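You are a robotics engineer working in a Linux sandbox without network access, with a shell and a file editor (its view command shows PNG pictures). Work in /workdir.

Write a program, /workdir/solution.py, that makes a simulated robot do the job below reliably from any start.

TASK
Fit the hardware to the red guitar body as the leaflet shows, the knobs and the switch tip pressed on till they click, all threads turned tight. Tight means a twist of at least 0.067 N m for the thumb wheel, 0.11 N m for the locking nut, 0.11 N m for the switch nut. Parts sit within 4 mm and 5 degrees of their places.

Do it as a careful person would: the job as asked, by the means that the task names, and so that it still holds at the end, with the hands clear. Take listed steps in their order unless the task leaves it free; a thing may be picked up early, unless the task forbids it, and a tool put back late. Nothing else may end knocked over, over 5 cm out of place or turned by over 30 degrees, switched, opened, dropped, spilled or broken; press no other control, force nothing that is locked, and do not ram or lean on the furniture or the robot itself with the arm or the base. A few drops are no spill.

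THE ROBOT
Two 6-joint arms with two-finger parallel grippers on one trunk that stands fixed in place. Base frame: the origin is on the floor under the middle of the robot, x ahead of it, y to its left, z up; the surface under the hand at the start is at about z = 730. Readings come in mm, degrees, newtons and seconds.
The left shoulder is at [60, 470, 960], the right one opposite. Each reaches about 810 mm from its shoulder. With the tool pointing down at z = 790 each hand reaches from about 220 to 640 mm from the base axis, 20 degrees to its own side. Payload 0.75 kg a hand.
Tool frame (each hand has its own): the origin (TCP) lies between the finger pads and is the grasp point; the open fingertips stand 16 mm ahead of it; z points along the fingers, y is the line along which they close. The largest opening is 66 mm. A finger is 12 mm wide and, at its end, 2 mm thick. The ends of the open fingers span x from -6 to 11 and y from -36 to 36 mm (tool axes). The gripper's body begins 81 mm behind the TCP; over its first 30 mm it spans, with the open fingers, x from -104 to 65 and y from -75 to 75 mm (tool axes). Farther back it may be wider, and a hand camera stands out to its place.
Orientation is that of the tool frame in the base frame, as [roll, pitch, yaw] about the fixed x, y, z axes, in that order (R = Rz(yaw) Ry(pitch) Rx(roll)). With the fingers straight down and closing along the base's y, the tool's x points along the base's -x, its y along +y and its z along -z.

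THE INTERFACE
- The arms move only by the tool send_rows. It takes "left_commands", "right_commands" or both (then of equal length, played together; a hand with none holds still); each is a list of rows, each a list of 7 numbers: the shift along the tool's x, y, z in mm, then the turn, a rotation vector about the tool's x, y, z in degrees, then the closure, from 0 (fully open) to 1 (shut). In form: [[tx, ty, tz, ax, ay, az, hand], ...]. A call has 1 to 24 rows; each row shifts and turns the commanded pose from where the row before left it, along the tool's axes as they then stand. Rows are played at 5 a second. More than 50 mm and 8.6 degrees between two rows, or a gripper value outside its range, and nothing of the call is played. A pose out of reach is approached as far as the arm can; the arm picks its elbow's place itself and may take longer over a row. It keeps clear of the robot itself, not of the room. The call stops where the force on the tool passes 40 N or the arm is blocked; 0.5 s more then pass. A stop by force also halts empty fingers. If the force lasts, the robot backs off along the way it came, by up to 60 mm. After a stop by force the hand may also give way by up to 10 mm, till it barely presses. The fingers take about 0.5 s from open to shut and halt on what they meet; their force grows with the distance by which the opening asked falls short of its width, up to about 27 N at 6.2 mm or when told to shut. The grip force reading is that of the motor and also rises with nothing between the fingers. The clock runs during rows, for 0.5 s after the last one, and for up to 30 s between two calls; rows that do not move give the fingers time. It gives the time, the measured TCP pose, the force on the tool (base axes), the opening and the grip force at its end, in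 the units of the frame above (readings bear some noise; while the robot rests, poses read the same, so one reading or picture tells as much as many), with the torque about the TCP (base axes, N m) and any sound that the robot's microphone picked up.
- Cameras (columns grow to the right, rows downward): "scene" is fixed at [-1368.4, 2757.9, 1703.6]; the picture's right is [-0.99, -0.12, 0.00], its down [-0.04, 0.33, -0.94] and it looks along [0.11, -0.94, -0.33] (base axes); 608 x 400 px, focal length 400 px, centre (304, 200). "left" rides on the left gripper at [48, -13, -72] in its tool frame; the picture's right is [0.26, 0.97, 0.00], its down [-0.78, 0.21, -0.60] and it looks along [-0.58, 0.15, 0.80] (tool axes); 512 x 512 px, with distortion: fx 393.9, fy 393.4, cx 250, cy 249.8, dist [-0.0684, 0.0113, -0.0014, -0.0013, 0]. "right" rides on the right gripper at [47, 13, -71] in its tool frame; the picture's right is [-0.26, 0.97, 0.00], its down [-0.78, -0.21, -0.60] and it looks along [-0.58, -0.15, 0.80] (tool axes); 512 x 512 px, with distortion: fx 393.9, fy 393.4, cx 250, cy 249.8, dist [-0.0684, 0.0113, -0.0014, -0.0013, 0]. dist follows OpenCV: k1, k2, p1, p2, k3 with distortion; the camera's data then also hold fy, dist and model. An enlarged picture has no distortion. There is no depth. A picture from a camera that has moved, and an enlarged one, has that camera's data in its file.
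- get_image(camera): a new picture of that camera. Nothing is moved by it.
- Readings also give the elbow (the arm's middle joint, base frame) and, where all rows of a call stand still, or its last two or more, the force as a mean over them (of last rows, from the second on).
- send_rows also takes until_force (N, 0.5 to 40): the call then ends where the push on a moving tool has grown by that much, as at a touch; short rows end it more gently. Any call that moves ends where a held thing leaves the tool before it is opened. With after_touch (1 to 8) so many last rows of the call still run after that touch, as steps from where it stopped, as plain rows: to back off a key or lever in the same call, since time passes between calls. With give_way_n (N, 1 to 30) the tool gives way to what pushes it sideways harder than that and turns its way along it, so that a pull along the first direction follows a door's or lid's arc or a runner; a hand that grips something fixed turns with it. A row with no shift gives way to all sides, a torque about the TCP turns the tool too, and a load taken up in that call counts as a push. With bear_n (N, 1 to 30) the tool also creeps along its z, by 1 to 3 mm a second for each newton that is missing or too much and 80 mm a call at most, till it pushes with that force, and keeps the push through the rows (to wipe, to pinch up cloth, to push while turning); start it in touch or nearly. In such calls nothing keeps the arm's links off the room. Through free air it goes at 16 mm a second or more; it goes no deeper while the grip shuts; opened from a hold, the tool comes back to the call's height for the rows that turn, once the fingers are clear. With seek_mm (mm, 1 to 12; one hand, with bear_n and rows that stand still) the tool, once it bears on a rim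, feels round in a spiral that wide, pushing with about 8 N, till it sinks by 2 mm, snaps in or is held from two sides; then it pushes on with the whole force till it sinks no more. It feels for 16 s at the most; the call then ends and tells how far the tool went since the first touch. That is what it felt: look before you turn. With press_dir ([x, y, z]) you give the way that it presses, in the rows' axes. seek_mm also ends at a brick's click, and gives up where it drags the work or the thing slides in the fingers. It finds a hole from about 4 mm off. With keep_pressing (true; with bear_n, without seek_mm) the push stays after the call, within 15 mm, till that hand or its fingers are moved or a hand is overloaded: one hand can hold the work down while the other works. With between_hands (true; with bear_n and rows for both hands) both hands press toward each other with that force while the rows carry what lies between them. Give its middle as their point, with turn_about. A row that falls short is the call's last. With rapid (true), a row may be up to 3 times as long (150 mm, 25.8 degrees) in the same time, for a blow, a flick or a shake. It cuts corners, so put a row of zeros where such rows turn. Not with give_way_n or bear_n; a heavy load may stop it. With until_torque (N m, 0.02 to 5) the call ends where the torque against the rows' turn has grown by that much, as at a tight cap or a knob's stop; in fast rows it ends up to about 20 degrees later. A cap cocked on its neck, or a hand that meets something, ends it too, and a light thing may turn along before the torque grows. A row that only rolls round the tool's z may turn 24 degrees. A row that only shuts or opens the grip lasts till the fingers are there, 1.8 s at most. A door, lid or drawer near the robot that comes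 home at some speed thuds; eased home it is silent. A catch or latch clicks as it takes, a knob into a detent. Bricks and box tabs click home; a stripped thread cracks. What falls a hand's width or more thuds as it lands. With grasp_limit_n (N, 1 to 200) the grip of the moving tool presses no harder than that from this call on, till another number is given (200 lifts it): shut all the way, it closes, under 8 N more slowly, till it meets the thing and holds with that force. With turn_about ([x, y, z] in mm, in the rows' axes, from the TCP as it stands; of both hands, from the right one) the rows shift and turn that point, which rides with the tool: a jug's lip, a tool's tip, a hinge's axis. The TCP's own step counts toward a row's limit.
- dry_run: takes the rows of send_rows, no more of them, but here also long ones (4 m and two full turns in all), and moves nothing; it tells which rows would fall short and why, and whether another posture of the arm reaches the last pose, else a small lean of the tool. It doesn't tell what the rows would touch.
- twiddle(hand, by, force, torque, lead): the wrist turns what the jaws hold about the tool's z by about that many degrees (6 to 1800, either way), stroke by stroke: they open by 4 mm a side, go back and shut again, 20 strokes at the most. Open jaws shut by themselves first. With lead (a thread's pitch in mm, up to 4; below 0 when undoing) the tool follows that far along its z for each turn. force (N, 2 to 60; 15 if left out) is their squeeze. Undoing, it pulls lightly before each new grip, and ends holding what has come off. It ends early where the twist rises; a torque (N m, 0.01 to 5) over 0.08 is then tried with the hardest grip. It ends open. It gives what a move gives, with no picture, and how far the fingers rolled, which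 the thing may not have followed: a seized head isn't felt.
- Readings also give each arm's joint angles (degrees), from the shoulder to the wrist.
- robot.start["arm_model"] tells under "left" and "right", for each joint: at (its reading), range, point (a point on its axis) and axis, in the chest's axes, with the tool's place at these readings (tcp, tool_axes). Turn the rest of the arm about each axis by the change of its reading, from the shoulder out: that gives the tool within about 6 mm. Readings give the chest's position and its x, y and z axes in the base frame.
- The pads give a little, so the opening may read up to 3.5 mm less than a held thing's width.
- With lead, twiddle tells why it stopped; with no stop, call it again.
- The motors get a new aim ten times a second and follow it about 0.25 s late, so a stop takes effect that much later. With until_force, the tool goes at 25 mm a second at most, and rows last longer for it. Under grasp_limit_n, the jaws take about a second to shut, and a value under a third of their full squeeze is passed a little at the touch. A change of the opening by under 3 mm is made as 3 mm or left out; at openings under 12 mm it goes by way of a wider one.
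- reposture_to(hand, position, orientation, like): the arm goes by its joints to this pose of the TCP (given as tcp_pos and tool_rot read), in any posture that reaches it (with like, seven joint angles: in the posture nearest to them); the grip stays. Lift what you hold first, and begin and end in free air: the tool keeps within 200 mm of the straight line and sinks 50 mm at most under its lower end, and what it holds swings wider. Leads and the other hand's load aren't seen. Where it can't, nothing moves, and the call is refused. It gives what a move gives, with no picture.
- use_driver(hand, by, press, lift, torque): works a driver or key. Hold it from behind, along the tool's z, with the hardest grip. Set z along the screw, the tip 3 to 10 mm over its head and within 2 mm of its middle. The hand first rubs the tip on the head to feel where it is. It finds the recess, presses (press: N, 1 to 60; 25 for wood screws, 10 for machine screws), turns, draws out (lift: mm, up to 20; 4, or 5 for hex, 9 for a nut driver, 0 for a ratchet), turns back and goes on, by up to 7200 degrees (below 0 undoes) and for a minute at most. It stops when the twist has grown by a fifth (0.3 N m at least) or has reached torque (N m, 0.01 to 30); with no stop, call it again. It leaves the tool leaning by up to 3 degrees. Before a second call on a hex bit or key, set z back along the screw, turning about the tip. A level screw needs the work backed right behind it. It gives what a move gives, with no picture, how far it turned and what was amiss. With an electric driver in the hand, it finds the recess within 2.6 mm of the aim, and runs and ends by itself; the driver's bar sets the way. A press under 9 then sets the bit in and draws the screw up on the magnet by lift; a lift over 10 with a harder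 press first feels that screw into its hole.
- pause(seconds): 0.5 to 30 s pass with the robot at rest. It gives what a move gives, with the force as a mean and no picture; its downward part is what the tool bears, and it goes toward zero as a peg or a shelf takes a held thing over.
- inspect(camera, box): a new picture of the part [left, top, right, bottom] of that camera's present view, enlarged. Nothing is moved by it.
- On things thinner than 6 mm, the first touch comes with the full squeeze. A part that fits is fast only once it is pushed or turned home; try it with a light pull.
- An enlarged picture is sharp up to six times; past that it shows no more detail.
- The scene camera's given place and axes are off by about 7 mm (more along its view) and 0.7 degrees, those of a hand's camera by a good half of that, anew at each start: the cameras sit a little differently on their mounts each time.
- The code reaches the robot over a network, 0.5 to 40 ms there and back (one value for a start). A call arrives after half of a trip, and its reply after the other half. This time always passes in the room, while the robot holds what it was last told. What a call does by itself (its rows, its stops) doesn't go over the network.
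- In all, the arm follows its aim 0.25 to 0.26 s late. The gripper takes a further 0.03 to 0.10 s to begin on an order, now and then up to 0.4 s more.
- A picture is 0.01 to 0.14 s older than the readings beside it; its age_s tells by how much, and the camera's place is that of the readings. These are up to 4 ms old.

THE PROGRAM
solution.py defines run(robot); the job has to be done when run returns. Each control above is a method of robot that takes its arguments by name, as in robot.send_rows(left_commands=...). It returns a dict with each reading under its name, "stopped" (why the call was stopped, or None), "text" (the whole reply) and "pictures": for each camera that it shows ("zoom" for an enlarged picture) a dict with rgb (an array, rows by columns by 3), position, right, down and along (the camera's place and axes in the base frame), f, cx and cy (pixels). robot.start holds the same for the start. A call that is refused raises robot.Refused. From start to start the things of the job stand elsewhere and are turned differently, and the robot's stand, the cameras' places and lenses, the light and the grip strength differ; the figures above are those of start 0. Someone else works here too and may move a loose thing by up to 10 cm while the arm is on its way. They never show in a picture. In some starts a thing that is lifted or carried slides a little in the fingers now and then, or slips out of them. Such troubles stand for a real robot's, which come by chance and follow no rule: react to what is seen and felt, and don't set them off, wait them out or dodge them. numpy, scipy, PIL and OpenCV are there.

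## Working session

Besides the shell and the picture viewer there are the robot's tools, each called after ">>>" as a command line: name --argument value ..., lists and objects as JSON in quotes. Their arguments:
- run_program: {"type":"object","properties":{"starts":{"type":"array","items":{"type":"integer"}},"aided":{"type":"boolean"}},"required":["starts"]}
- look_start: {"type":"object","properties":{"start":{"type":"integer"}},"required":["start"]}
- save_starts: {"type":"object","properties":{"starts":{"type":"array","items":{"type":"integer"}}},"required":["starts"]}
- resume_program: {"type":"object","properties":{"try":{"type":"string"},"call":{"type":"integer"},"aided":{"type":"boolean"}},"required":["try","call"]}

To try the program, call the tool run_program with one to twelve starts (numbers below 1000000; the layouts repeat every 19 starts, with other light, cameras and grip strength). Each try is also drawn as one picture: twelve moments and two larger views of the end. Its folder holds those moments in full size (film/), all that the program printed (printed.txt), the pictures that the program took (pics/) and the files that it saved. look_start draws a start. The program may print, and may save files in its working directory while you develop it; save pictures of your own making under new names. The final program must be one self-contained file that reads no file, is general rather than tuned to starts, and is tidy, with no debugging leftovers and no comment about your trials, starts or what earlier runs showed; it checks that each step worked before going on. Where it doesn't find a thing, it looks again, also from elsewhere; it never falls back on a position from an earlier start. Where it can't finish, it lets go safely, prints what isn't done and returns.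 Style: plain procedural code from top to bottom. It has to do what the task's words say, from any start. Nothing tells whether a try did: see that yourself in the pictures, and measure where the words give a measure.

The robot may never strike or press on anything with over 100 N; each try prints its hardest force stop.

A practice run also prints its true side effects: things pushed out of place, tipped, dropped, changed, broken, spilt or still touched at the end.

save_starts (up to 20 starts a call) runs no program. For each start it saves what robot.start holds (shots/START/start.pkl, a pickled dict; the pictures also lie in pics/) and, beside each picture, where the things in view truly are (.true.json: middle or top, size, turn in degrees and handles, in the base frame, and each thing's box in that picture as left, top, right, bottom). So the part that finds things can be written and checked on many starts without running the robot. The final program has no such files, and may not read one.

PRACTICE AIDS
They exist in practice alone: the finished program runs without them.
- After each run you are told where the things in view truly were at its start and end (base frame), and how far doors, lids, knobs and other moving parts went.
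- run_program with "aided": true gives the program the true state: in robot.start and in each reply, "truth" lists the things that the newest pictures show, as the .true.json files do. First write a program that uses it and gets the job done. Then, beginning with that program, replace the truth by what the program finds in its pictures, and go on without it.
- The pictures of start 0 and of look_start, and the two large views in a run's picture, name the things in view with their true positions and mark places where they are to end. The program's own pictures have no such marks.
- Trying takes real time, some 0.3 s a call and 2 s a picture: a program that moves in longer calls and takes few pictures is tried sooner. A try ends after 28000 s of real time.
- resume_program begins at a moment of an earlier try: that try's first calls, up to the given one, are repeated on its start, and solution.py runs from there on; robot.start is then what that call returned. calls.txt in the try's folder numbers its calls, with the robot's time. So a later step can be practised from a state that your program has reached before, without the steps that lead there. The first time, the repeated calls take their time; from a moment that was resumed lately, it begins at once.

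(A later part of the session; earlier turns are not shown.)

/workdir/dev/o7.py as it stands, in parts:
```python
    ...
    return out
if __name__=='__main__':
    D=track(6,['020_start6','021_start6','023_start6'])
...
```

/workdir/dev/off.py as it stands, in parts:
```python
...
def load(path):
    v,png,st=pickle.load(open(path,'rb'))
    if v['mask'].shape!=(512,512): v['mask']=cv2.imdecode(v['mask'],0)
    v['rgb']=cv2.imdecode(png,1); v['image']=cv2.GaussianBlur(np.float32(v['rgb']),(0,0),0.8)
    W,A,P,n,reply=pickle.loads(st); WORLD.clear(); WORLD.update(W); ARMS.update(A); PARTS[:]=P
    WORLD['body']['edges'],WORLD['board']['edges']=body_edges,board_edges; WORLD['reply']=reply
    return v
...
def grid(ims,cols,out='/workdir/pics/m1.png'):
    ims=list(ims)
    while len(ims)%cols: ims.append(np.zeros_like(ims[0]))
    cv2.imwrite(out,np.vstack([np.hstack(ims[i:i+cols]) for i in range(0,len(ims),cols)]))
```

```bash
        point = apply(thing["pose"], [*spot, 0])
        travel(hand, viewpoint(hand, point, distance, outward(hand, point) + swing, 10))
        if sight(look(hand), name, 140, 36):
            return True
    return False


def refit(view, name):
    """Moves the body or the board to where a close view shows it; False if the view speaks against it."""
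    thing = WORLD[name]
    anchor = thing["pose"] if thing["stand"] is None else WORLD["stands"][thing["stand"]]["pose"]
    guess = nudge(anchor, difference(anchor, thing["pose"]) * [0, 0, 1, 1, 1, 0])
    found = fit(behind_held(view), thing["edges"], guess, [0.3, 0.3, 0.7, 4, 4, 1.5], (14, 10, 7, 5, 4, 3, 2, 2))
    if found["count"] >= 12 and found["share"] > 0.55:
        thing["pose"] = found["pose"]
        return True
    return found["count"] < 12
EOF
cat > src/e_body.py <<'EOF'


# ------------------------------------------------------------------ drawing the body within reach

def hook(hand, point, yaw):
    """The pose and lean with which the shut fingers pull at a point, leaning no more than the reach asks."""
    lean = -8
    while lean < 46 and stretch(hand, pointing(point, yaw, lean, FINGER_END)) > 585:
        lean += 1
    return pointing(point, yaw, lean, FINGER_END) @ level(-8.3, 0, 0), lean


def pull_body(hand, goal):
    """Hooks the fingers into the bridge cavity and slides the body toward the goal.

    The arm gives way under the body's friction, sideways most of all, so the aim leads the tool.
    """
    body, arm = WORLD["body"], ARMS[hand]
    start, end = (apply(pose, [-43, -35, -9.5]) for pose in (body["pose"], goal))
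    back, yaw = unit(heading(body["pose"])), heading(goal) + 10
    entry = hook(hand, start + 9 * back, yaw)[0]
    park(OTHER[hand])
    arm["opening"] = 0
    travel(hand, raised(entry, 45))
    settle(hand, raised(entry, 16), 2.0)
    lower(hand, entry, rise=16)
    count, lead = int(norm(end - start) / 25) + 1, np.zeros(3)
    for i in range(count + 1):
        pose, lean = hook(hand, start + (end - start) * i / count, yaw)
        side = unit(outward(hand, pose[:3, 3]) + 90)
        give = 2.6e-4 * norm(pose[:2, 3] - SHOULDER[hand]) ** 2 * ((end - start) @ side) / norm(end - start) * side
        give[2] = -0.45 * (lean + 8)
        ahead = (lead + give) * min(1, 62 / norm(lead + give)) * (i > 0)
        if not play({hand: through(hand, [shifted(pose, ahead)], 7)}):
            break
        lead += 0.5 * (pose - tool_pose(hand))[:3, 3] * (i > 0)
    body["pose"] = shifted(goal, (tool_pose(hand) - hook(hand, end, yaw)[0])[:3, 3])
    clear = shifted(read_pose(hand), 8 * back + [0, 0, 4])
    play({hand: line(arm["aim"], clear, 20) + line(clear, within_reach(hand, raised(clear, 80), 600), 20)})


def draw_body_near():
    """Slides the body to where the right hand stands upright over every thread; tells whether it is there."""
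    body = WORLD["body"]
    body["tilt"] = 1.5
    for _ in range(6):
        if stretch("right", pointing(apply(body["pose"], [*STUDS[1], 30]), 0)) < 590:
            return True
        here = np.r_[body["pose"][:2, 3], heading(body["pose"])]
        way = STATION - here
        x, y, yaw = here + way * min(1, 120 / norm(way[:2]))
        pull_body("right", level(x, y, BODY_Z, yaw))
        if not find_again("right", "body"):
            break
    return False
EOF
sed -i 's/^BENCH_Z, BOARD_Z, BODY_Z = .*/&\nSTATION = np.array([341.0, -38.0, 10.0])  # x, y and yaw of the body where it is worked on/' src/a_core.py
cat > src/f_pick.py <<'EOF'


# ------------------------------------------------------------------ finding and picking parts

def is_round(part):
    length, width, _ = KINDS[part["kind"]]["size"]
    return length == width


def part_corners(part):
    x, y, z = KINDS[part["kind"]]["size"]
    if is_round(part):
        return np.vstack([circle(0, 0, height, x / 2, ANY, 12)[:, :3] for height in (0, z)])
    return np.array([(i * x / 2, j * y / 2, k * z) for i in (-1, 1) for j in (-1, 1) for k in (0, 1)])


def behind_held(view):
    """The view without the part that the hand holds."""
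    view = {**view, "mask": view["mask"].copy()}
    part = ARMS[view["hand"]]["holds"]
    if part:
        cover(view, apply(view["tool"] @ part["in_tool"], part_corners(part)))
    return view


def colour_agrees(view, part, pose):
    """Tells a gold knob from a black one."""
    kind = KINDS[part["kind"]]
    if "gold" not in kind:
        return True
    top = apply(pose, circle(0, 0, kind["size"][2], 7, ANY)[:, :3])
    red, _, blue = np.median(sample(view["image"], project(view, view["camera"], top[None]))[0], 0)
    return ((red - blue) / (red + blue + 30) > 0.2) == kind["gold"]


def fit_part(view, part, guess, spread, least=0.6):
    found = fit(view, KINDS[part["kind"]]["edges"], guess, spread, (9, 7, 5, 3, 2, 2))
    return found["pose"] if found["count"] > 12 and found["share"] > least else None


def spot_lying(view, part, reach):
    """Finds the part near where it was last seen."""
    guess, edges = part["pose"], KINDS[part["kind"]]["edges"]
    if reach > 3:
        rows = edges(apply(inv(guess), view["camera"][:3, 3]))
        guess = scan(view, rows, guess, reach, [0] if is_round(part) else range(-6, 7, 2), 1.0)[0][1]
    pose = fit_part(view, part, guess, [0.1, 0.1, 0.1 if is_round(part) else 3, 3, 3, 0.1])
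    if pose is None or not colour_agrees(view, part, pose):
        return False
    part["pose"] = levelled(pose, guess[2, 3])
    return True


def support(point):
    """The height of what lies under a point."""
    body = WORLD["body"]["pose"]
    x, y, _ = apply(inv(body), [*point[:2], BODY_Z])
    if cv2.pointPolygonTest(np.float32(BODY_OUTLINE), (x, y), False) > 0:
        return apply(body, [x, y, 0])[2]
    on_board = (np.abs(apply(inv(WORLD["board"]["pose"]), [*point[:2], BOARD_Z])[:2]) < BOARD_HALF).all()
    return BOARD_Z if on_board else BENCH_Z


def whereabouts(part):
    return WORLD["board"]["pose"] @ level(*part["slot"]) if part["slot"] else part["pose"]


def search(view, part, point, reach):
    """Looks for the part on the bench, the board and the body round a point; gives its pose, or None."""
    edges, best = KINDS[part["kind"]]["edges"], None
    others = [place_of(other, 0) if other["fitted"] else whereabouts(other) for other in PARTS
              if other is not part and (other["fitted"] or other["slot"])]
    for z in {round(support(point + r * unit(a)), -1) for r in (0, reach / 2, reach) for a in range(0, 360, 30)}:
        around = level(*point[:2], z)
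        rows = edges(apply(inv(around), view["camera"][:3, 3]))
        for _, guess in scan(view, rows, around, reach, [0] if is_round(part) else range(-88, 91, 4), 1.5, 5):
            height = support(guess[:3, 3])
            if abs(height - z) > 6 or any(norm((other - guess)[:2, 3]) < 8 for other in others):
                continue
            found = fit(view, edges, levelled(guess, height), [0.3, 0.3, 3, 3, 3, 1], (7, 5, 3, 2, 2))
            if (found["count"] > 0.7 * len(rows) and found["share"] > (best["share"] if best else 0.8)
                    and colour_agrees(view, part, found["pose"])):
                best = found
    return best and levelled(best["pose"], support(best["pose"][:3, 3]))


def find_part(part):
    """Looks for a part round the place where it was last known to be, from one side after another."""
    last = whereabouts(part)[:3, 3]
    hand = "left" if last[1] > 100 else "right"
    yaw = outward(hand, last)
    park(OTHER[hand])
    ARMS[hand]["opening"] = FULL_OPENING
    for swing, ahead, aside in ((0, 0, 0), (40, 0, 70), (-40, 0, -70), (15, 90, 0), (-15, -90, 0)):
        point = last + ahead * unit(yaw) + aside * unit(yaw + 90)
        point[2] = support(point)
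        lean = np.interp(norm(point[:2] - SHOULDER[hand]), [480, 680], [0, 25])
        travel(hand, viewpoint(hand, point, 300, yaw + swing, lean))
        pose = search(look(hand), part, point, 150)
        if pose is not None:
            part["pose"], part["slot"] = pose, None
            return True
    return False


def grasp_pose(part, yaw, lean):
    """The tool pose that has the part between the pads; a long part far away is taken by its near half."""
    kind = KINDS[part["kind"]]
    pad = 1.3 if "twist" in kind else 3.0
    grip = kind["grip"] if part["slot"] else max(kind["grip"], 0.3)
    middle = (max(grip, 0) + kind["size"][2]) / 2
    slant = np.radians(lean)
    depth = FINGER_END - (middle - grip - (8.3 - pad) * np.sin(slant)) / np.cos(slant)
    along = 0 if is_round(part) else -1.5 * max(lean - 25, 0)
    return pointing(apply(part["pose"], [along, 0, middle]), yaw, lean, depth) @ level(-pad, 0, 0)


def plan_grasp(hand, part):
    """The yaw and the least lean with which the hand reaches the part."""
    yaw = outward(hand, part["pose"][:3, 3]) if is_round(part) else heading(part["pose"])
    lean = 0.0
    while lean < 45 and stretch(hand, grasp_pose(part, yaw, lean)) > np.interp(lean, [18, 35], [572, 594]):
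        lean += 1
    return yaw, lean


def check_hold(view, part):
    """Tells whether the part is between the fingers, and notes where the picture shows it."""
    if ARMS[view["hand"]]["holds"] is not part:
        return False
    guess = view["tool"] @ part["in_tool"]
    swivel = KINDS[part["kind"]].get("swivel", 0.5 if is_round(part) else 3)
    pose = fit_part(view, part, guess, [0.3, swivel, 0.1 if is_round(part) else 1, 3, 1, 0.1])
    if pose is None or abs(difference(guess, pose)[3]) > 1.2:
        pose = fit_part(view, part, guess if pose is None else pose, [0.3, 2 * swivel, 0.1, 4, 1, 3])
    if pose is not None:
        part["in_tool"] = inv(view["tool"]) @ pose
    return True


def pick(hand, part):
    """Takes the part from where it lies; tells whether the hand has it."""
    arm, width = ARMS[hand], KINDS[part["kind"]]["size"][1]
    yaw, lean = plan_grasp(hand, part)
    part["pose"] = level(*part["pose"][:3, 3], yaw)
    arm["opening"] = min(width + 22, FULL_OPENING)
    travel(hand, within_reach(hand, raised(grasp_pose(part, yaw, lean), 50)))
    for height, reach in ((7, 14), (0, 3), (None, 3)):
        view = look(hand)
        if (part["slot"] and reach > 3 and not refit(view, "board")) or not spot_lying(view, part, reach):
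            rise(hand, 45)
            return False
        if height is not None:
            settle(hand, raised(grasp_pose(part, heading(part["pose"]), lean), height), 3.0 if height else 0.9)
    ease(hand)
    set_opening(hand, 0)
    part["in_tool"] = inv(view["tool"]) @ part["pose"]
    part["in_tool"][1, 3] = 0
    if not gripping(hand, part):
        let_go(hand, part)
        return False
    part["slot"], arm["holds"] = None, part
    rise(hand, 35)
    return check_hold(look(hand), part)
EOF
cat > src/g_fit.py <<'EOF'


# ------------------------------------------------------------------ setting parts down

def place_of(part, height):
    return WORLD["body"]["pose"] @ raised(part["place"], height)


def carrying(hand, part, pose):
    """The tool pose that has the held part at the pose; a round part may face any way."""
    if is_round(part):
        pose = pose @ level(0, 0, 0, outward(hand, pose[:3, 3]) - heading(pose))
    return pose @ inv(part["in_tool"])


def held_height(hand, part):
    return (inv(WORLD["body"]["pose"]) @ tool_pose(hand) @ part["in_tool"])[2, 3]


def push_down(hand, depth, force=6.0):
    """Goes down in short steps until the tool is held up or has come that far."""
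    arm, start = ARMS[hand], tool_pose(hand)[2, 3]
    free, sent = WORLD["reply"][hand + "_wrist_force"][2], 0.0
    while True:
        step = min(2.5, max(depth - (start - tool_pose(hand)[2, 3]), 1.0))
        sent += step
        done = play({hand: line(arm["aim"], raised(arm["aim"], -step), 1.3)})
        gone, push = start - tool_pose(hand)[2, 3], WORLD["reply"][hand + "_wrist_force"][2] - free
        if not done or gone > depth - 0.5 or push > force or sent - gone > 9:
            return gone


def let_go(hand, part):
    kind = KINDS[part["kind"]]
    ease(hand)
    ARMS[hand]["holds"] = None
    set_opening(hand, kind["size"][1] + kind.get("room", 12), grasp_limit_n=200)
    rise(hand, 45)


def sees_body(hand):
    """Takes a close look past the held part; if that doesn't show the body, the other hand seeks it."""
    view = look(hand)
    check_hold(view, ARMS[hand]["holds"])
    if refit(view, "body"):
        return True
    find_again(OTHER[hand], "body")
    park(OTHER[hand])
    return False


def put_down(hand, part, turn):
    """Lays the held part on the body's tail, turned so far from the body's x; tells whether it lies there."""
    def over(height):
        return carrying(hand, part, WORLD["body"]["pose"] @ level(*TAIL, height, turn))

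    for _ in range(2):
        travel(hand, within_reach(hand, over(35)))
        if not ARMS[hand]["holds"] or sees_body(hand):
            break
    if ARMS[hand]["holds"]:
        travel(hand, over(6))
        push_down(hand, held_height(hand, part) + 0.5, 4)
    if not ARMS[hand]["holds"]:
        return False
    pose = tool_pose(hand) @ part["in_tool"]
    part["pose"] = levelled(pose, support(pose[:3, 3]))
    let_go(hand, part)
    return True


def fetch(part):
    """Gets the part into the right hand.  What lies beyond its reach, the left hand lays on the body's tail."""
    for _ in range(10):
        if not part["seen"] and not find_part(part):
            return False
        part["pose"], part["seen"] = whereabouts(part), False
        hand = "right" if part["pose"][1, 3] < -100 or plan_grasp("right", part)[1] < 25 else "left"
        slanting = plan_grasp(hand, part)[1] > 15
        park(OTHER[hand])
        if pick(hand, part):
            if hand == "right":
                return True
            part["seen"] = put_down(hand, part, -60 if slanting else 45)
        elif part["slot"]:
            before = WORLD["board"]["pose"]
            part["seen"] = find_again("right", "board") and norm(difference(before, WORLD["board"]["pose"])) > 4
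    return False


def seat(hand, part):
    """Sets the held part on its place; tells whether it has gone down as far as it should."""
    kind, arm = KINDS[part["kind"]], ARMS[hand]
    travel(hand, within_reach(hand, carrying(hand, part, place_of(part, kind["entry"] + 60))))
    if arm["holds"]:
        sees_body(hand)
    for along, across in ((0, 0), (0, 0), (1, 0), (-1, 0), (0, 1), (0, -1), (2, 0), (-2, 0)):
        if not arm["holds"]:
            return False
        travel(hand, within_reach(hand, carrying(hand, part, place_of(part, kind["entry"] + 28))))
        view = look(hand)
        if not check_hold(view, part):
            return False
        refit(view, "body")
        offset = spin([0, 0, outward(hand, view["tool"][:3, 3])]) @ [0.9 * along, 0.9 * across, 0]
        lower(hand, shifted(carrying(hand, part, place_of(part, kind["entry"] + 8)), offset))
        settle(hand, shifted(carrying(hand, part, place_of(part, kind["entry"] + 3)), offset), 0.6)
        if not arm["holds"]:
            return False
        push_down(hand, held_height(hand, part) - kind["rest"] + kind.get("beyond", 3))
        if arm["holds"] and held_height(hand, part) < (kind["entry"] + kind["rest"]) / 2:
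            return True
        rise(hand, 25)
    return False


# ------------------------------------------------------------------ making parts fast

def regrip(hand, part, height, angle, pad):
    """Lets go of a threaded part, turns the wrist back to the angle and takes hold again."""
    kind = KINDS[part["kind"]]
    ease(hand)
    set_opening(hand, kind["size"][1] + 11)
    roll(hand, angle - read_joints(hand)[5])
    goal = place_of(part, height + kind["grip"])
    goal = goal @ level(0, 0, 0, heading(inv(goal) @ tool_pose(hand))) @ frame(np.diag([1, -1, -1]), [-pad, 0, FINGER_END])
    if (np.abs(difference(goal, tool_pose(hand))) > [3, 3, 3, 1.8, 2.5, 1.8]).any():
        settle(hand, goal, 1.1)
        ease(hand)
    set_opening(hand, 0, grasp_limit_n=kind["squeeze"])


def run_down(hand, part):
    """Turns the held part down its thread; tells whether it has come to the stop."""
    kind, turned = KINDS[part["kind"]], 0.0
    if tool_pose(hand)[2, 2] > -0.995:
        regrip(hand, part, kind["rest"], read_joints(hand)[5], 1.0)
    while turned < kind["run"] + 900 and gripping(hand, part):
        start = read_joints(hand)[5]
        fast = np.clip(kind["run"] - 100 - turned, 0, 150 - start)
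        free = (fast < 1 or roll(hand, fast, until_torque=0.1)) and roll(hand, 150 - start - fast, 9, until_torque=0.04)
        turned += max(read_joints(hand)[5] - start, 30)
        if not free and turned > kind["run"] - 100:
            return True
        regrip(hand, part, np.interp(turned, [0, kind["run"]], [kind["rest"], kind["home"]]), -150, 1.0)
    return False


def pull_tight(hand, part):
    """Turns on until the twist asked for is felt, then a little more, so that it stays."""
    kind = KINDS[part["kind"]]
    for _ in range(8):
        regrip(hand, part, kind["home"], -25, 2.5)
        felt = not roll(hand, 50, 3, until_torque=kind["twist"])
        if felt:
            break
    for _ in range(kind["strokes"]):
        regrip(hand, part, kind["home"], -25, 2.5)
        roll(hand, 40, 5)
    return felt


def bear_down(hand, force, depth):
    """Pushes down harder and harder, until a click, that force or that depth."""
    start = tool_pose(hand)[2, 3]
    for _ in range(30):
        if (WORLD["clicks"] or WORLD["reply"][hand + "_wrist_force"][2] > force
                or start - tool_pose(hand)[2, 3] > depth or not play({hand: [raised(ARMS[hand]["aim"], -2)]})):
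            return


def press_from_above(hand, part):
    kind = KINDS[part["kind"]]
    top = place_of(part, kind["rest"] + kind["size"][2] + 4)[:3, 3]
    pose = pointing(top, outward(hand, top), 0, FINGER_END) @ level(-3.3, 0, 0)
    ARMS[hand]["opening"] = 0
    travel(hand, raised(pose, 10))
    settle(hand, pose, 0.8)
    bear_down(hand, 33, kind["rest"] - kind["home"] + 7)
    ease(hand)
    rise(hand, 40)


def fasten(hand, part):
    """Screws or presses the seated part home and lets go; tells whether that was felt or heard."""
    kind, fast = KINDS[part["kind"]], True
    ARMS[hand]["holds"] = None
    if "twist" in kind:
        fast = run_down(hand, part) and pull_tight(hand, part)
    if "clicks" in kind:
        bear_down(hand, 24, held_height(hand, part) - kind["home"] + 2.5)
    let_go(hand, part)
    if "clicks" in kind:
        for _ in range(2):
            if not WORLD["clicks"]:
                press_from_above(hand, part)
        fast = WORLD["clicks"] > 0
    return fast


def in_place(hand, part):
    """Tells whether a picture shows the part at home, and notes where a part with play has come to lie."""
    kind = KINDS[part["kind"]]
    ARMS[hand]["opening"] = FULL_OPENING
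    for swing, distance in ((0, 170), (45, 190), (-45, 190), (0, 230)):
        point = place_of(part, kind["home"] + kind["size"][2] / 2)[:3, 3]
        travel(hand, viewpoint(hand, point, distance, outward(hand, point) + swing - 10))
        view = look(hand)
        refit(view, "body")
        home = place_of(part, kind["home"])
        pose = fit_part(view, part, home, [1.5, 1.5, 2, 2, 2, 3], 0.55)
        if pose is not None and (np.abs(difference(home, pose)) < [4, 4, 4, 2.5, 2.5, 3.2]).all():
            pose = fit_part(view, part, home, [0.1, 0.1, 2, 2, 2, 0.1], 0.55)
            if pose is not None and not is_round(part):
                for other in PARTS:
                    if other["spot"] == part["spot"] and not other["fitted"]:
                        other["place"] = levelled(inv(WORLD["body"]["pose"]) @ pose, 0)
            return True
    return False
EOF
cat > src/h_job.py <<'EOF'


# ------------------------------------------------------------------ the job

def begin(robot):
    """Sets up what is known at the start; the poses only tell where to look first."""
    start = robot.start
    WORLD.clear()
    WORLD.update(robot=robot, reply=start, chest=np.array(start["chest position"], float),
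                 sightings=[], stands=[], clicks=0)
    for name, edges, pose in (("body", body_edges, level(550, 0, BODY_Z)), ("board", board_edges, level(520, -425, BOARD_Z))):
        WORLD[name] = {"edges": edges, "pose": pose, "z": pose[2, 3], "tilt": 0.15, "stand": None}
    PARTS[:] = [{"kind": kind, "spot": spot, "place": level(*spot, 0), "slot": slot, "seen": slot is not None,
                 "pose": level(440 if "pickup" in kind else 640, 300, BENCH_Z), "fitted": False}
                for kind, spot, slot in STEPS]
    for hand in HANDS:
        picture = start["pictures"][hand]
        axes = Rotation.from_matrix(np.array([picture["right"], picture["down"], picture["along"]]).T).as_matrix()
        ARMS[hand] = {"model": start["arm_model"][hand], "errors": np.zeros(len(ERROR_SPREAD)),
                      "mount": inv(read_pose(hand)) @ frame(axes, picture["position"]),
                      "aim": read_pose(hand), "lag": np.zeros(6), "opening": FULL_OPENING, "holds": None}


def prepare():
    """Calibrates the cameras and the arms, and draws the body within reach; tells whether all that worked."""
    return (all(calibrate_camera(hand) for hand in HANDS)
            and all(survey(name) or survey(name) for name in ("board", "body")) and draw_body_near())


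def install(part):
    """Fetches, seats and fastens one part; tells whether it is fast in its place."""
    for _ in range(5):
        if not fetch(part):
            return False
        WORLD["clicks"] = 0
        if seat("right", part):
            fast = fasten("right", part)
            if in_place("right", part) and fast:
                return True
            part["pose"] = place_of(part, 0)
        elif ARMS["right"]["holds"]:
            part["seen"] = put_down("right", part, 45)
    return False


def finish():
    for hand in HANDS:
        if ARMS[hand]["holds"]:
            put_down(hand, ARMS[hand]["holds"], 45)
        ARMS[hand]["opening"] = FULL_OPENING
        park(hand)


def run(robot):
    begin(robot)
    try:
        if prepare():
            for part in PARTS:
                part["fitted"] = install(part)
                if not part["fitted"]:
                    break
        else:
            print("The body and the parts board could not be found and brought within reach.")
    except robot.Refused as refusal:
        print("A move was refused:", refusal)
        for hand in HANDS:
            ARMS[hand]["aim"] = read_pose(hand)
    finish()
    missing = [part["kind"] for part in PARTS if not part["fitted"]]
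    print("Not done: " + ", ".join(missing) if missing else "All parts are fitted.")
EOF
cat > src/z_dev.py <<'EOF'


# ================================================================== development only
import pickle, os, sys, time, traceback
np.set_printoptions(precision=2, suppress=True, linewidth=220)
DEV = {"n": 0, "k": 0, "log": None, "part": None, "depth": 0}
def dlog(*a):
    if DEV["log"] is None: DEV["log"] = open("dev.txt", "w")
    print(*a, file=DEV["log"]); DEV["log"].flush()
class Spy:
    def __init__(self, robot): self.r = robot; self.start = robot.start; self.Refused = robot.Refused
    def __getattr__(self, name):
        def f(**kw):
            r = getattr(self.r, name)(**kw); DEV["n"] += 1
            if "time_s" in r and "right_tcp_pos" in r:
                with open("calls.pkl", "ab") as fh: pickle.dump((DEV["n"], name, kw, {k: v for k, v in r.items() if k not in ("pictures", "truth")}), fh)
                hs = [h for h in HANDS if h + "_commands" in kw or kw.get("hand") == h] or ["right"]
                ex = {k: v for k, v in r.items() if not (k.startswith(("left_", "right_", "chest")) or k in ("text", "pictures", "truth", "stopped", "time_s", "stops so far") or k.startswith("stopped") or "allow a turn" in k)}
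                odd = ex or (r["stopped"] and "until_torque" not in kw)
                dlog("%s%d %.0fs" % ("!" if odd else "#", DEV["n"], r["time_s"]), name if name != "send_rows" else "", {k: v for k, v in kw.items() if "commands" not in k} or "",
                     *["%s %s F%s Mz%s o%s/%s" % (h[0], r[h + "_tcp_pos"], r[h + "_wrist_force"], r[h + "_moment"][2], r[h + "_opening"], r[h + "_finger_force"]) for h in hs], r["stopped"] or "", ex or "")
            if "pictures" in r and name == "get_image": DEV["rgb"] = r["pictures"][kw["camera"]]["rgb"]
            if "truth" in r: DEV["truth"] = r["truth"]
            return r
        return f
_look, _fit, _begin, _push_down, _check_hold, _run = look, fit, begin, push_down, check_hold, run
def begin(robot): _begin(Spy(robot))
def truths():
    ts = DEV.get("truth") or []; return ts["things"] if isinstance(ts, dict) else ts
def look(*a, **k):
    DEV["truth"] = None; v = _look(*a, **k); v["id"] = DEV["n"]
    pickle.dump(({**{k: x for k, x in v.items() if k not in ("image", "mask")}, "mask": cv2.imencode(".png", v["mask"])[1], "truth": truths()}, cv2.imencode(".jpg", DEV["rgb"], [1, 96, cv2.IMWRITE_JPEG_SAMPLING_FACTOR, cv2.IMWRITE_JPEG_SAMPLING_FACTOR_444])[1], state()), open("v%04d.pkl" % DEV["n"], "wb"))
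    if DEV["part"]: dlog("  T%d" % DEV["n"], *["%s y%s t%s |" % (t["centre"], t.get("yaw"), t.get("tilt")) for t in truths() if t["name"].endswith(DEV["part"]["kind"])])
    return v
def fit(view, model, guess, spread, *a):
    f = _fit(view, model, guess, spread, *a)
    dlog("    f%04d" % view.get("id", 0), model.__name__[:-6], f["count"], "%.2f" % f["share"], difference(guess, f["pose"]), f["pose"][:3, 3], "%.1f" % heading(f["pose"]))
    return f
def push_down(hand, *a):
    p = ARMS[hand]["holds"]
    if p: show("over", inv(place_of(p, 0)) @ tool_pose(hand) @ p["in_tool"])
    r = _push_down(hand, *a)
    if p: show("down", inv(place_of(p, 0)) @ tool_pose(hand) @ p["in_tool"])
    return r
def check_hold(view, part):
    r = _check_hold(view, part); show("in tool", part["in_tool"]); return r
def traced(name):
    f = globals()[name]
    def g(*a, **k):
        if name == "install": DEV["part"] = a[0]; checkpoint("i%d" % [p is a[0] for p in PARTS].index(True))
        t = time.process_time(); n = DEV["n"]; r = f(*a, **k)
        dlog("=", name, *[x["kind"] if isinstance(x, dict) else x for x in a if isinstance(x, (str, dict))], "->", r, "calls %d-%d" % (n, DEV["n"]), "t=%.0f" % WORLD["reply"]["time_s"], "cpu %.1f" % (time.process_time() - t))
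        if name in ("survey", "find_again"): T = WORLD[a[-1]]["pose"]; dlog("      ", T[:3, 3], "%.1f" % heading(T), T[:2, 2] * 57.3, len(WORLD["stands"]))
        return r
    globals()[name] = g
for _n in "calibrate_camera survey find_again draw_body_near find_part pick put_down seat run_down pull_tight press_from_above fasten in_place install".split(): traced(_n)
def state():
    W = {k: v for k, v in WORLD.items() if k not in ("robot", "reply")}
    for k in ("body", "board"): W[k] = {a: b for a, b in W[k].items() if a != "edges"}
    return pickle.dumps((W, ARMS, PARTS, DEV["n"], {k: v for k, v in WORLD["reply"].items() if k not in ("pictures", "truth")}))
def checkpoint(name):
    open("ck_%s.pkl" % name, "wb").write(state()); dlog("== checkpoint", name, DEV["n"])
def restore(robot, blob):
    W, A, P, n, reply = pickle.loads(blob); WORLD.clear(); WORLD.update(W); ARMS.update(A); PARTS[:] = P; DEV["n"] = n
    WORLD["body"]["edges"], WORLD["board"]["edges"] = body_edges, board_edges
    WORLD["robot"], WORLD["reply"] = Spy(robot), reply
def zoom(hand, point, half, name):
    v = {"camera": tool_pose(hand) @ ARMS[hand]["mount"], "f": 394, "fy": 394, "cx": 250, "cy": 250, "dist": [0] * 5}
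    u = np.clip(project(v, v["camera"], np.asarray(point, float)), half, 511 - half).astype(int)
    p = WORLD["robot"].inspect(camera=hand, box=[int(x) for x in (u[0] - half, u[1] - half, u[0] + half, u[1] + half)])["pictures"]["zoom"]
    cv2.imwrite(name + ".png", p["rgb"][:, :, ::-1])
def show(tag, T): dlog("      ", tag, T[:3, 3], T[:3, 2] * 57.3)
def watch(point, hand="left", dist=240, lean=38):
    P = viewpoint(hand, np.asarray(point, float), dist, outward(hand, point), lean)
    glide(hand, [within_reach(hand, raised(P, 60)), P])
EOF
python3 - <<'EOF'
p='/workdir/dev/off.py'; s=open(p).read()
s=s.replace("    v['rgb']=cv2.imdecode","    if v['mask'].shape!=(512,512): v['mask']=cv2.imdecode(v['mask'],0)\n    v['rgb']=cv2.imdecode")
open(p,'w').write(s)
EOF
cat > x20.py <<'EOF'
def run(robot):
    begin(robot)
    if not prepare(): return
    for i in (2, 3, 6, 7):
        DEV["part"] = PARTS[i]; find_part(PARTS[i]); dlog("FOUND", PARTS[i]["pose"][:3, 3], heading(PARTS[i]["pose"]))
    part = DEV["part"] = PARTS[16]
    if fetch(part) and seat("right", part):
        KINDS["switch tip"]["home"] = 12
        fasten("right", part); KINDS["switch tip"]["home"] = 15; in_place("right", part)
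    finish()
EOF
./build.sh x20.py; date
```

```text
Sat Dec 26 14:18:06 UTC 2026
```

>>> run_program --starts '[7,16,4]' --aided true

```text
start 7: the program ran to its end; ended at 204 s after 115 calls; force stops 0; side effects: none; picture: runs/042_start7/film.png
truly, at the start (base frame, mm): open-coil pickup middle [415.0, 256.0, 742.0], turned -75.0 degrees; pickup ring middle [642.0, -364.0, 749.0], turned -81.0 degrees; covered pickup middle [390.0, 346.0, 742.0], turned -59.0 degrees; pickup ring middle [658.0, -462.0, 749.0], turned -81.0 degrees; guitar bridge middle [522.0, 258.0, 736.0], turned -66.0 degrees; tailpiece middle [715.0, 299.0, 737.0], turned -101.0 degrees; switch washer middle [550.0, -359.0, 748.0], turned -81.0 degrees; thumb wheel middle [488.0, -355.0, 749.0], turned -81.0 degrees; locking nut middle [507.0, -465.0, 746.0], turned -81.0 degrees; thumb wheel middle [497.0, -410.0, 749.0], turned -81.0 degrees; locking nut middle [516.0, -520.0, 746.0], turned -81.0 degrees; volume knob middle [429.0, -365.0, 747.0], turned -81.0 degrees; volume knob middle [447.0, -475.0, 747.0], turned -81.0 degrees; tone knob middle [438.0, -420.0, 747.0], turned -81.0 degrees; switch nut middle [561.0, -428.0, 751.0], turned -81.0 degrees; switch tip middle [572.0, -492.0, 749.0], turned -81.0 degrees
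truly, at the end (base frame, mm): open-coil pickup middle [415.0, 256.0, 742.0], turned -75.0 degrees; pickup ring middle [641.0, -364.0, 749.0], turned -81.0 degrees; covered pickup middle [390.0, 346.0, 742.0], turned -59.0 degrees; pickup ring middle [657.0, -463.0, 749.0], turned -81.0 degrees; guitar bridge middle [522.0, 258.0, 736.0], turned -66.0 degrees; tailpiece middle [715.0, 299.0, 737.0], turned -101.0 degrees; switch washer middle [549.0, -359.0, 748.0], turned -81.0 degrees; thumb wheel middle [487.0, -354.0, 749.0], turned -81.0 degrees; locking nut middle [505.0, -465.0, 746.0], turned -81.0 degrees; thumb wheel middle [496.0, -410.0, 749.0], turned -81.0 degrees; locking nut middle [514.0, -520.0, 746.0], turned -81.0 degrees; volume knob middle [428.0, -364.0, 747.0], turned -81.0 degrees; volume knob middle [446.0, -474.0, 747.0], turned -81.0 degrees; tone knob middle [437.0, -419.0, 747.0], turned -81.0 degrees; switch nut middle [560.0, -428.0, 751.0], turned -81.0 degrees; valve middle [453.0, 475.0, 779.0], turned -90.0 degrees

start 16: the program ran to its end; ended at 183 s after 93 calls; force stops 0; side effects: none; picture: runs/042_start16/film.png
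truly, at the start (base frame, mm): open-coil pickup middle [381.0, 250.0, 742.0], turned -97.0 degrees; pickup ring middle [544.0, -401.0, 749.0], turned -107.0 degrees; covered pickup middle [374.0, 339.0, 742.0], turned -90.0 degrees; pickup ring middle [514.0, -496.0, 749.0], turned -107.0 degrees; tailpiece middle [728.0, 233.0, 737.0], turned -89.0 degrees; switch washer middle [464.0, -355.0, 748.0], turned -107.0 degrees; thumb wheel middle [411.0, -324.0, 749.0], turned -107.0 degrees; locking nut middle [378.0, -431.0, 746.0], turned -107.0 degrees; thumb wheel middle [394.0, -377.0, 749.0], turned -107.0 degrees; locking nut middle [361.0, -484.0, 746.0], turned -107.0 degrees; volume knob middle [353.0, -306.0, 747.0], turned -107.0 degrees; volume knob middle [320.0, -413.0, 747.0], turned -107.0 degrees; tone knob middle [337.0, -360.0, 747.0], turned -107.0 degrees; tone knob middle [304.0, -467.0, 747.0], turned -107.0 degrees; switch nut middle [443.0, -422.0, 751.0], turned -107.0 degrees; parts board middle [443.0, -422.0, 740.0], turned -107.0 degrees
truly, at the end (base frame, mm): open-coil pickup middle [381.0, 250.0, 742.0], turned -97.0 degrees; pickup ring middle [544.0, -401.0, 749.0], turned -107.0 degrees; covered pickup middle [374.0, 339.0, 742.0], turned -90.0 degrees; pickup ring middle [514.0, -496.0, 749.0], turned -107.0 degrees; guitar bridge middle [554.0, 304.0, 736.0], turned -59.0 degrees; tailpiece middle [728.0, 233.0, 737.0], turned -89.0 degrees; switch washer middle [464.0, -355.0, 748.0], turned -107.0 degrees; thumb wheel middle [411.0, -324.0, 749.0], turned -107.0 degrees; locking nut middle [378.0, -431.0, 746.0], turned -107.0 degrees; thumb wheel middle [394.0, -377.0, 749.0], turned -107.0 degrees; locking nut middle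 [361.0, -484.0, 746.0], turned -107.0 degrees; volume knob middle [353.0, -306.0, 747.0], turned -107.0 degrees; volume knob middle [320.0, -413.0, 747.0], turned -107.0 degrees; tone knob middle [337.0, -360.0, 747.0], turned -107.0 degrees; tone knob middle [304.0, -467.0, 747.0], turned -107.0 degrees; switch nut middle [443.0, -422.0, 751.0], turned -107.0 degrees

start 4: the program ran to its end; ended at 197 s after 111 calls; force stops 0; side effects: none; picture: runs/042_start4/film.png
truly, at the start (base frame, mm): open-coil pickup middle [418.0, 263.0, 742.0], turned -75.0 degrees; pickup ring middle [621.0, -431.0, 749.0], turned -114.0 degrees; covered pickup middle [460.0, 329.0, 742.0], turned -87.0 degrees; pickup ring middle [581.0, -523.0, 749.0], turned -114.0 degrees; guitar bridge middle [719.0, 266.0, 736.0], turned -71.0 degrees; tailpiece middle [606.0, 302.0, 737.0], turned -98.0 degrees; switch washer middle [546.0, -377.0, 748.0], turned -114.0 degrees; locking nut middle [452.0, -443.0, 746.0], turned -114.0 degrees; thumb wheel middle [475.0, -391.0, 749.0], turned -114.0 degrees; locking nut middle [430.0, -494.0, 746.0], turned -114.0 degrees; volume knob middle [442.0, -316.0, 747.0], turned -114.0 degrees; volume knob middle [397.0, -419.0, 747.0], turned -114.0 degrees; tone knob middle [420.0, -367.0, 747.0], turned -114.0 degrees; tone knob middle [375.0, -470.0, 747.0], turned -114.0 degrees; switch nut middle [518.0, -441.0, 751.0], turned -114.0 degrees; switch tip middle [492.0, -501.0, 749.0], turned -114.0 degrees
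truly, at the end (base frame, mm): open-coil pickup middle [418.0, 263.0, 742.0], turned -75.0 degrees; pickup ring middle [613.0, -434.0, 749.0], turned -110.0 degrees; covered pickup middle [460.0, 329.0, 742.0], turned -87.0 degrees; pickup ring middle [579.0, -527.0, 749.0], turned -110.0 degrees; guitar bridge middle [719.0, 266.0, 736.0], turned -71.0 degrees; tailpiece middle [606.0, 302.0, 737.0], turned -98.0 degrees; switch washer middle [536.0, -384.0, 748.0], turned -110.0 degrees; thumb wheel middle [484.0, -351.0, 749.0], turned -110.0 degrees; locking nut middle [446.0, -455.0, 746.0], turned -110.0 degrees; thumb wheel middle [465.0, -403.0, 749.0], turned -110.0 degrees; volume knob middle [428.0, -330.0, 747.0], turned -110.0 degrees; volume knob middle [390.0, -435.0, 747.0], turned -110.0 degrees; tone knob middle [409.0, -382.0, 747.0], turned -110.0 degrees; tone knob middle [370.0, -488.0, 747.0], turned -110.0 degrees; switch nut middle [512.0, -450.0, 751.0], turned -110.0 degrees; valve middle [453.0, 475.0, 779.0], turned -90.0 degrees
```

```bash
cd /workdir/runs; for s in 7 16 4; do echo "--- $s"; grep -v "^#" 042_start$s/dev.txt | grep -v "^    f\|^  T" | cut -c1-190; done; grep -v "^#" 042_start7/dev.txt | tail -42 | cut -c1-150
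```

```text
--- 7
= calibrate_camera left -> True calls 0-7 t=8 cpu 0.7
= calibrate_camera right -> True calls 7-14 t=14 cpu 0.4
= survey board -> True calls 14-24 t=36 cpu 3.6
       [ 562.06 -438.65  739.06] 8.5 [ 0.01 -0.21] 1
= survey body -> True calls 24-39 t=72 cpu 3.3
       [559.34   2.33 778.22] -0.3 [ 0.19 -0.23] 2
= find_again right body -> True calls 50-52 t=100 cpu 0.7
       [456.73 -20.26 780.58] -6.3 [ 0.05 -0.43] 3
= find_again right body -> True calls 62-64 t=122 cpu 0.7
       [343.02 -35.12 780.53] 0.6 [-1.   -0.44] 4
= draw_body_near -> True calls 39-64 t=122 cpu 1.5
= find_part bridge -> True calls 64-71 t=139 cpu 0.8
FOUND [525.05 253.45 730.  ] 23.952999971713833
= find_part tailpiece -> True calls 71-73 t=143 cpu 0.3
FOUND [718.32 294.28 730.  ] -11.258159843390894
= find_part open-coil pickup -> True calls 73-75 t=146 cpu 0.3
FOUND [419.2  252.19 730.  ] 14.839343548575176
= find_part covered pickup -> True calls 75-77 t=149 cpu 0.3
FOUND [394.92 343.31 730.  ] 31.056554579376165
       in tool [ 3.3  -0.57 21.22] [  0.37   0.1  -57.3 ]
= pick right switch tip -> True calls 78-88 t=165 cpu 0.3
       in tool [ 3.36 -0.63 21.22] [ -0.72   0.1  -57.3 ]
       in tool [ 3.36 -0.55 21.22] [ -0.15   0.12 -57.3 ]
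       over [-0.66 -0.2  29.84] [ 0.02  0.2  57.3 ]
       down [-0.25 -0.24 22.51] [-0.    0.09 57.3 ]
= seat right switch tip -> True calls 88-100 t=184 cpu 0.3
!107 189s   r [262.1, -141.5, 811.6] F[-0.5, -1.2, 14.7] Mz0.02 o8.9/27.7  {'heard': 'snap'}
= fasten right switch tip -> True calls 100-110 t=193 cpu 0.0
= in_place right switch tip -> True calls 110-114 t=199 cpu 0.2
--- 16
= calibrate_camera left -> True calls 0-7 t=7 cpu 0.4
= calibrate_camera right -> True calls 7-14 t=14 cpu 0.5
= survey board -> True calls 14-24 t=36 cpu 3.8
       [ 438.58 -412.44  739.18] -16.3 [0.03 0.29] 1
= survey body -> True calls 24-39 t=73 cpu 3.3
       [555.36   7.19 778.43] -0.2 [ 0.03 -0.07] 2
= find_again right body -> True calls 52-54 t=106 cpu 0.7
       [447.55 -19.75 778.65] -4.9 [ 0.05 -0.19] 3
= find_again right body -> True calls 65-67 t=130 cpu 0.7
       [340.44 -37.16 777.77] 0.6 [-0.95 -0.21] 4
= draw_body_near -> True calls 39-67 t=130 cpu 1.6
= find_part bridge -> True calls 67-70 t=139 cpu 0.3
FOUND [549.23 306.11 730.  ] 30.94898450373095
= find_part tailpiece -> True calls 70-72 t=141 cpu 0.3
FOUND [722.32 234.86 730.  ] 0.7904251639428842
= find_part open-coil pickup -> True calls 72-74 t=145 cpu 0.3
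FOUND [376.29 251.14 730.  ] -6.837901866106983
= find_part covered pickup -> True calls 74-76 t=147 cpu 0.3
FOUND [369.56 340.27 730.  ] -0.1470644923824305
= pick right switch tip -> False calls 77-80 t=156 cpu 0.2
= find_again right board -> True calls 80-82 t=160 cpu 1.1
       [ 439.06 -421.56  739.  ] -17.3 [0.04 0.27] 5
= find_part switch tip -> False calls 82-92 t=180 cpu 1.1
--- 4
= calibrate_camera left -> True calls 0-7 t=7 cpu 0.4
= calibrate_camera right -> True calls 7-14 t=14 cpu 0.4
= survey board -> True calls 14-24 t=35 cpu 3.9
       [ 517.84 -441.86  739.05] -23.6 [0.02 0.02] 1
= survey body -> True calls 24-39 t=71 cpu 3.3
       [558.68   5.59 778.46] 0.1 [-0.05 -0.05] 2
= find_again right body -> True calls 50-52 t=99 cpu 0.6
       [456.89 -19.08 778.71] -6.0 [-0.21 -0.06] 3
= find_again right body -> True calls 62-64 t=122 cpu 0.8
       [346.37 -38.81 777.88] -7.8 [-1.29 -0.15] 4
= draw_body_near -> True calls 39-64 t=122 cpu 1.7
= find_part bridge -> True calls 64-67 t=130 cpu 0.3
FOUND [719.68 266.41 730.  ] 19.19762856372081
= find_part tailpiece -> True calls 67-69 t=132 cpu 0.3
FOUND [606.98 301.29 730.  ] -8.266739180422963
= find_part open-coil pickup -> True calls 69-71 t=136 cpu 0.3
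FOUND [418.9  262.25 730.  ] 14.73227993394314
= find_part covered pickup -> True calls 71-73 t=138 cpu 0.3
FOUND [460.84 328.99 730.  ] 3.687712128084883
= pick right switch tip -> False calls 74-77 t=148 cpu 0.2
= find_again right board -> True calls 77-79 t=151 cpu 1.3
       [ 512.61 -450.63  739.52] -20.1 [ 0.12 -0.04] 5
       in tool [ 3.76  0.15 22.82] [  0.06   0.15 -57.3 ]
= pick right switch tip -> True calls 79-89 t=164 cpu 0.3
       in tool [ 3.89  0.05 22.82] [ -2.09   0.15 -57.26]
       in tool [ 3.89  0.02 22.82] [ -0.72   0.15 -57.3 ]
       over [ 0.18  0.23 30.17] [-0.04 -0.16 57.3 ]
       down [-0.24  0.25 21.86] [-0.03 -0.17 57.3 ]
= seat right switch tip -> True calls 89-100 t=180 cpu 0.2
!103 182s   r [250.3, -134.2, 815.3] F[-2.5, -1.8, 12.1] Mz-0.09 o9.4/33.0  {'heard': 'snap'}
= fasten right switch tip -> True calls 100-106 t=186 cpu 0.0
= in_place right switch tip -> True calls 106-110 t=192 cpu 0.2
= find_part open-coil pickup -> True calls 73-75 t=146 cpu 0.3
FOUND [419.2  252.19 730.  ] 14.839343548575176
  T77 [390.0, 346.0, 742.0] y-59.0 t0 |
    f0077 covered_pickup 156 0.98 [ 0.04 -0.07 -0.94 -0.17 -0.12  0.25] [394.92 343.31 730.25] 31.1
    f0077 covered_pickup 156 0.78 [ 0.02 -0.03 -0.96  0.38  0.34  0.22] [386.14 337.99 730.22] 31.0
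    f0077 covered_pickup 156 0.78 [ 0.01 -0.02 -0.9   0.05  0.64  0.08] [403.7  348.57 730.08] 31.1
    f0077 covered_pickup 156 0.63 [ 0.01 -0.01 -0.96 -0.51  0.15  0.01] [412.49 353.85 730.01] 31.0
    f0077 covered_pickup 156 0.63 [ 0.03 -0.01  3.02  0.2  -0.43  0.14] [377.37 332.71 730.14] 31.0
= find_part covered pickup -> True calls 75-77 t=149 cpu 0.3
FOUND [394.92 343.31 730.  ] 31.056554579376165
  T80 [572.0, -492.0, 749.0] y-81.0 t0 |
    f0080 board 215 0.93 [ 0.55 -0.02  0.07 -0.8   0.13 -1.17] [ 560.64 -432.13  736.88] 9.1
    f0080 tip 48 0.96 [ 0.01  0.01 -0.   -2.07  0.07  0.01] [ 570.6  -496.21  737.8 ] -2.9
  T82 [572.0, -492.0, 749.0] y-81.0 t0 |
    f0082 tip 46 0.98 [ 0.01  0.01 -0.   -0.37  0.04  0.02] [ 570.24 -496.15  737.8 ] -2.9
  T84 [572.0, -492.0, 749.0] y-81.0 t0 |
    f0084 tip 46 0.91 [-0.01  0.01  0.   -0.01  0.05  0.01] [ 570.23 -496.09  737.8 ] -2.9
  T88 [572.0, -491.0, 782.0] y-81.0 t4 |
    f0088 tip 21 0.81 [-0.05 -0.24  0.   -0.8  -0.57 -0.  ] [ 569.98 -495.69  771.36] -3.2
       in tool [ 3.3  -0.57 21.22] [  0.37   0.1  -57.3 ]
= pick right switch tip -> True calls 78-88 t=165 cpu 0.3
  T90 [261.0, -147.0, 877.0] y-19.0 t5 |
    f0090 tip 21 0.86 [ 0.    1.09 -0.   -0.05 -0.06  0.  ] [ 262.17 -150.1   869.87] 58.4
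       in tool [ 3.36 -0.63 21.22] [ -0.72   0.1  -57.3 ]
    f0090 body 182 0.97 [ 0.11 -0.    0.14 -0.28  0.26 -0.05] [342.74 -34.86 780.47] 0.8
  T92 [261.0, -146.0, 839.0] y-20.0 t4 |
    f0092 tip 21 0.86 [-0.02 -0.57  0.   -0.01  0.07 -0.  ] [ 261.23 -147.99  832.4 ] 57.9
       in tool [ 3.36 -0.55 21.22] [ -0.15   0.12 -57.3 ]
    f0092 body 184 0.98 [ 0.04 -0.07 -0.09  0.08 -0.14 -0.1 ] [342.82 -34.99 780.43] 0.7
       over [-0.66 -0.2  29.84] [ 0.02  0.2  57.3 ]
       down [-0.25 -0.24 22.51] [-0.    0.09 57.3 ]
= seat right switch tip -> True calls 88-100 t=184 cpu 0.3
!107 189s   r [262.1, -141.5, 811.6] F[-0.5, -1.2, 14.7] Mz0.02 o8.9/27.7  {'heard': 'snap'}
= fasten right switch tip -> True calls 100-110 t=193 cpu 0.0
  T112 [261.0, -146.0, 802.0] y-16.0 t2 |
    f0112 body 335 0.96 [ 0.01  0.06  0.09 -0.04 -0.31  0.16] [342.79 -35.3  780.68] 0.8
    f0112 tip 45 0.96 [-1.61  0.9   0.01 -1.18 -0.78  3.93] [ 260.85 -148.36  797.38] 0.8
  T114 [261.0, -146.0, 802.0] y-16.0 t2 |
    f0114 body 485 0.93 [ 0.12  0.08 -0.07  0.11  0.44 -0.15] [342.9  -34.86 780.37] 0.7
    f0114 tip 46 0.91 [-1.4  -0.01  0.   -0.04 -0.45  1.78] [ 262.01 -147.49  794.76] 0.7
    f0114 tip 46 0.87 [-0.01 -0.    0.01  0.11  0.64  0.  ] [ 262.17 -146.37  793.  ] 0.7
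= in_place right switch tip -> True calls 110-114 t=199 cpu 0.2
```

```bash
cd /workdir/runs; grep -v "^#" 042_start16/dev.txt | sed -n '/calls 74-76/,$p' | cut -c1-150 | head -32; cd ../dev; cat > o13.py <<'EOF'
from off import *
import sys
def views(run, ns):
    ims=[]
    for n in ns:
        v=load('../runs/%s/v%04d.pkl'%(run,n)); im=np.ascontiguousarray(v['rgb'][:,:,::-1]); cv2.putText(im,'%s %d'%(run,n),(4,14),0,.5,(255,0,255),1); ims.append(im)
    return ims
if __name__=='__main__':
    ims=[]
    for a in sys.argv[1:]:
        run,ns=a.split(':'); ims+=views(run,[int(n) for n in ns.split(',')])
    grid(ims,min(3,len(ims)))
EOF
python3 o13.py 042_start16:79,82,84,86,88,67
```

```text
= find_part covered pickup -> True calls 74-76 t=147 cpu 0.3
FOUND [369.56 340.27 730.  ] -0.1470644923824305
  T79 [424.0, -484.0, 749.0] y-107.0 t0 |
    f0079 board 251 0.84 [ 0.03 -0.13 -0.02 -0.06 -0.32 -0.11] [ 438.75 -421.82  738.91] -17.4
    f0079 tip 46 0.46 [-0.    0.    0.    1.26  0.25 -0.  ] [ 423.79 -483.49  739.35] -2.2
= pick right switch tip -> False calls 77-80 t=156 cpu 0.2
  T82 [424.0, -484.0, 749.0] y-107.0 t0 |
    f0082 board 1060 0.90 [-0.38 -0.02  0.07 -0.06  0.06 -0.22] [ 438.71 -421.74  738.78] -17.3
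    f0082 board 965 0.47 [-0.53  0.62  0.02 -0.2  -1.09 -0.76] [ 421.81 -475.29  738.24] -17.4
    f0082 board 1197 0.21 [ 2.29 -0.41  2.27  5.98  7.28 -9.68] [ 498.78 -443.79  729.32] -18.1
    f0082 board 1183 0.20 [ 0.3  -0.58  0.32  3.02 -0.11 -1.59] [ 501.24 -441.49  737.41] -17.1
    f0082 board 1060 0.89 [-0.38 -0.02  0.07 -2.56  2.57 -0.22] [ 438.71 -421.74  738.78] -17.3
    f0082 board 1314 0.17 [-2.4  -0.27 -3.57 -1.86 -1.4   2.37] [ 556.64 -457.65  741.37] -17.9
= find_again right board -> True calls 80-82 t=160 cpu 1.1
       [ 439.06 -421.56  739.  ] -17.3 [0.04 0.27] 5
  T84 [424.0, -484.0, 749.0] y-107.0 t0 |
    f0084 tip 46 0.54 [-0.01  0.01  0.01  1.35  0.34 -0.02] [ 427.06 -483.27  738.98] 0.0
  T86 [424.0, -484.0, 749.0] y-107.0 t0 |
    f0086 tip 47 0.49 [ 0.    0.01 -0.    0.04 -1.29 -0.05] [ 425.39 -482.45  738.95] -0.0
  T88 [424.0, -484.0, 749.0] y-107.0 t0 |
    f0088 tip 47 0.51 [-0.01  0.01  0.    0.32 -1.05 -0.05] [ 424.88 -484.11  738.95] 0.0
    f0088 tip 48 0.54 [ 0.01 -0.02 -0.   -1.21  0.6  -0.19] [ 418.85 -491.46  738.81] -0.0
    f0088 tip 47 0.64 [ 0.02  0.02 -0.01  2.04  1.93  0.22] [ 435.6  -427.13  739.22] -0.0
  T90 [424.0, -484.0, 749.0] y-107.0 t0 |
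    f0090 tip 56 0.55 [ 0.02 -0.01  0.   -0.04 -0.16 -0.07] [ 421.1  -481.16  738.93] 0.0
    f0090 tip 56 0.34 [-0.01 -0.01  0.   -0.22  1.5  -0.02] [ 420.92 -488.51  738.98] 0.0
    f0090 tip 47 0.49 [ 0.04  0.06 -0.02  1.1   2.96  0.08] [ 443.24 -430.04  739.08] -0.0
  T92 [424.0, -484.0, 749.0] y-107.0 t0 |
    f0092 tip 44 0.52 [ 0.    0.    0.    3.47 -0.39  0.25] [ 430.74 -485.09  739.25] 0.0
    f0092 tip 44 0.52 [ 0.04 -0.02 -0.02  0.54 -2.23  0.05] [ 415.81 -489.93  739.05] -0.0
    f0092 tip 44 0.77 [-0.   -0.03  0.   -7.73  0.13 -0.82] [ 440.53 -421.57  738.18] 0.0
= find_part switch tip -> False calls 82-92 t=180 cpu 1.1
```

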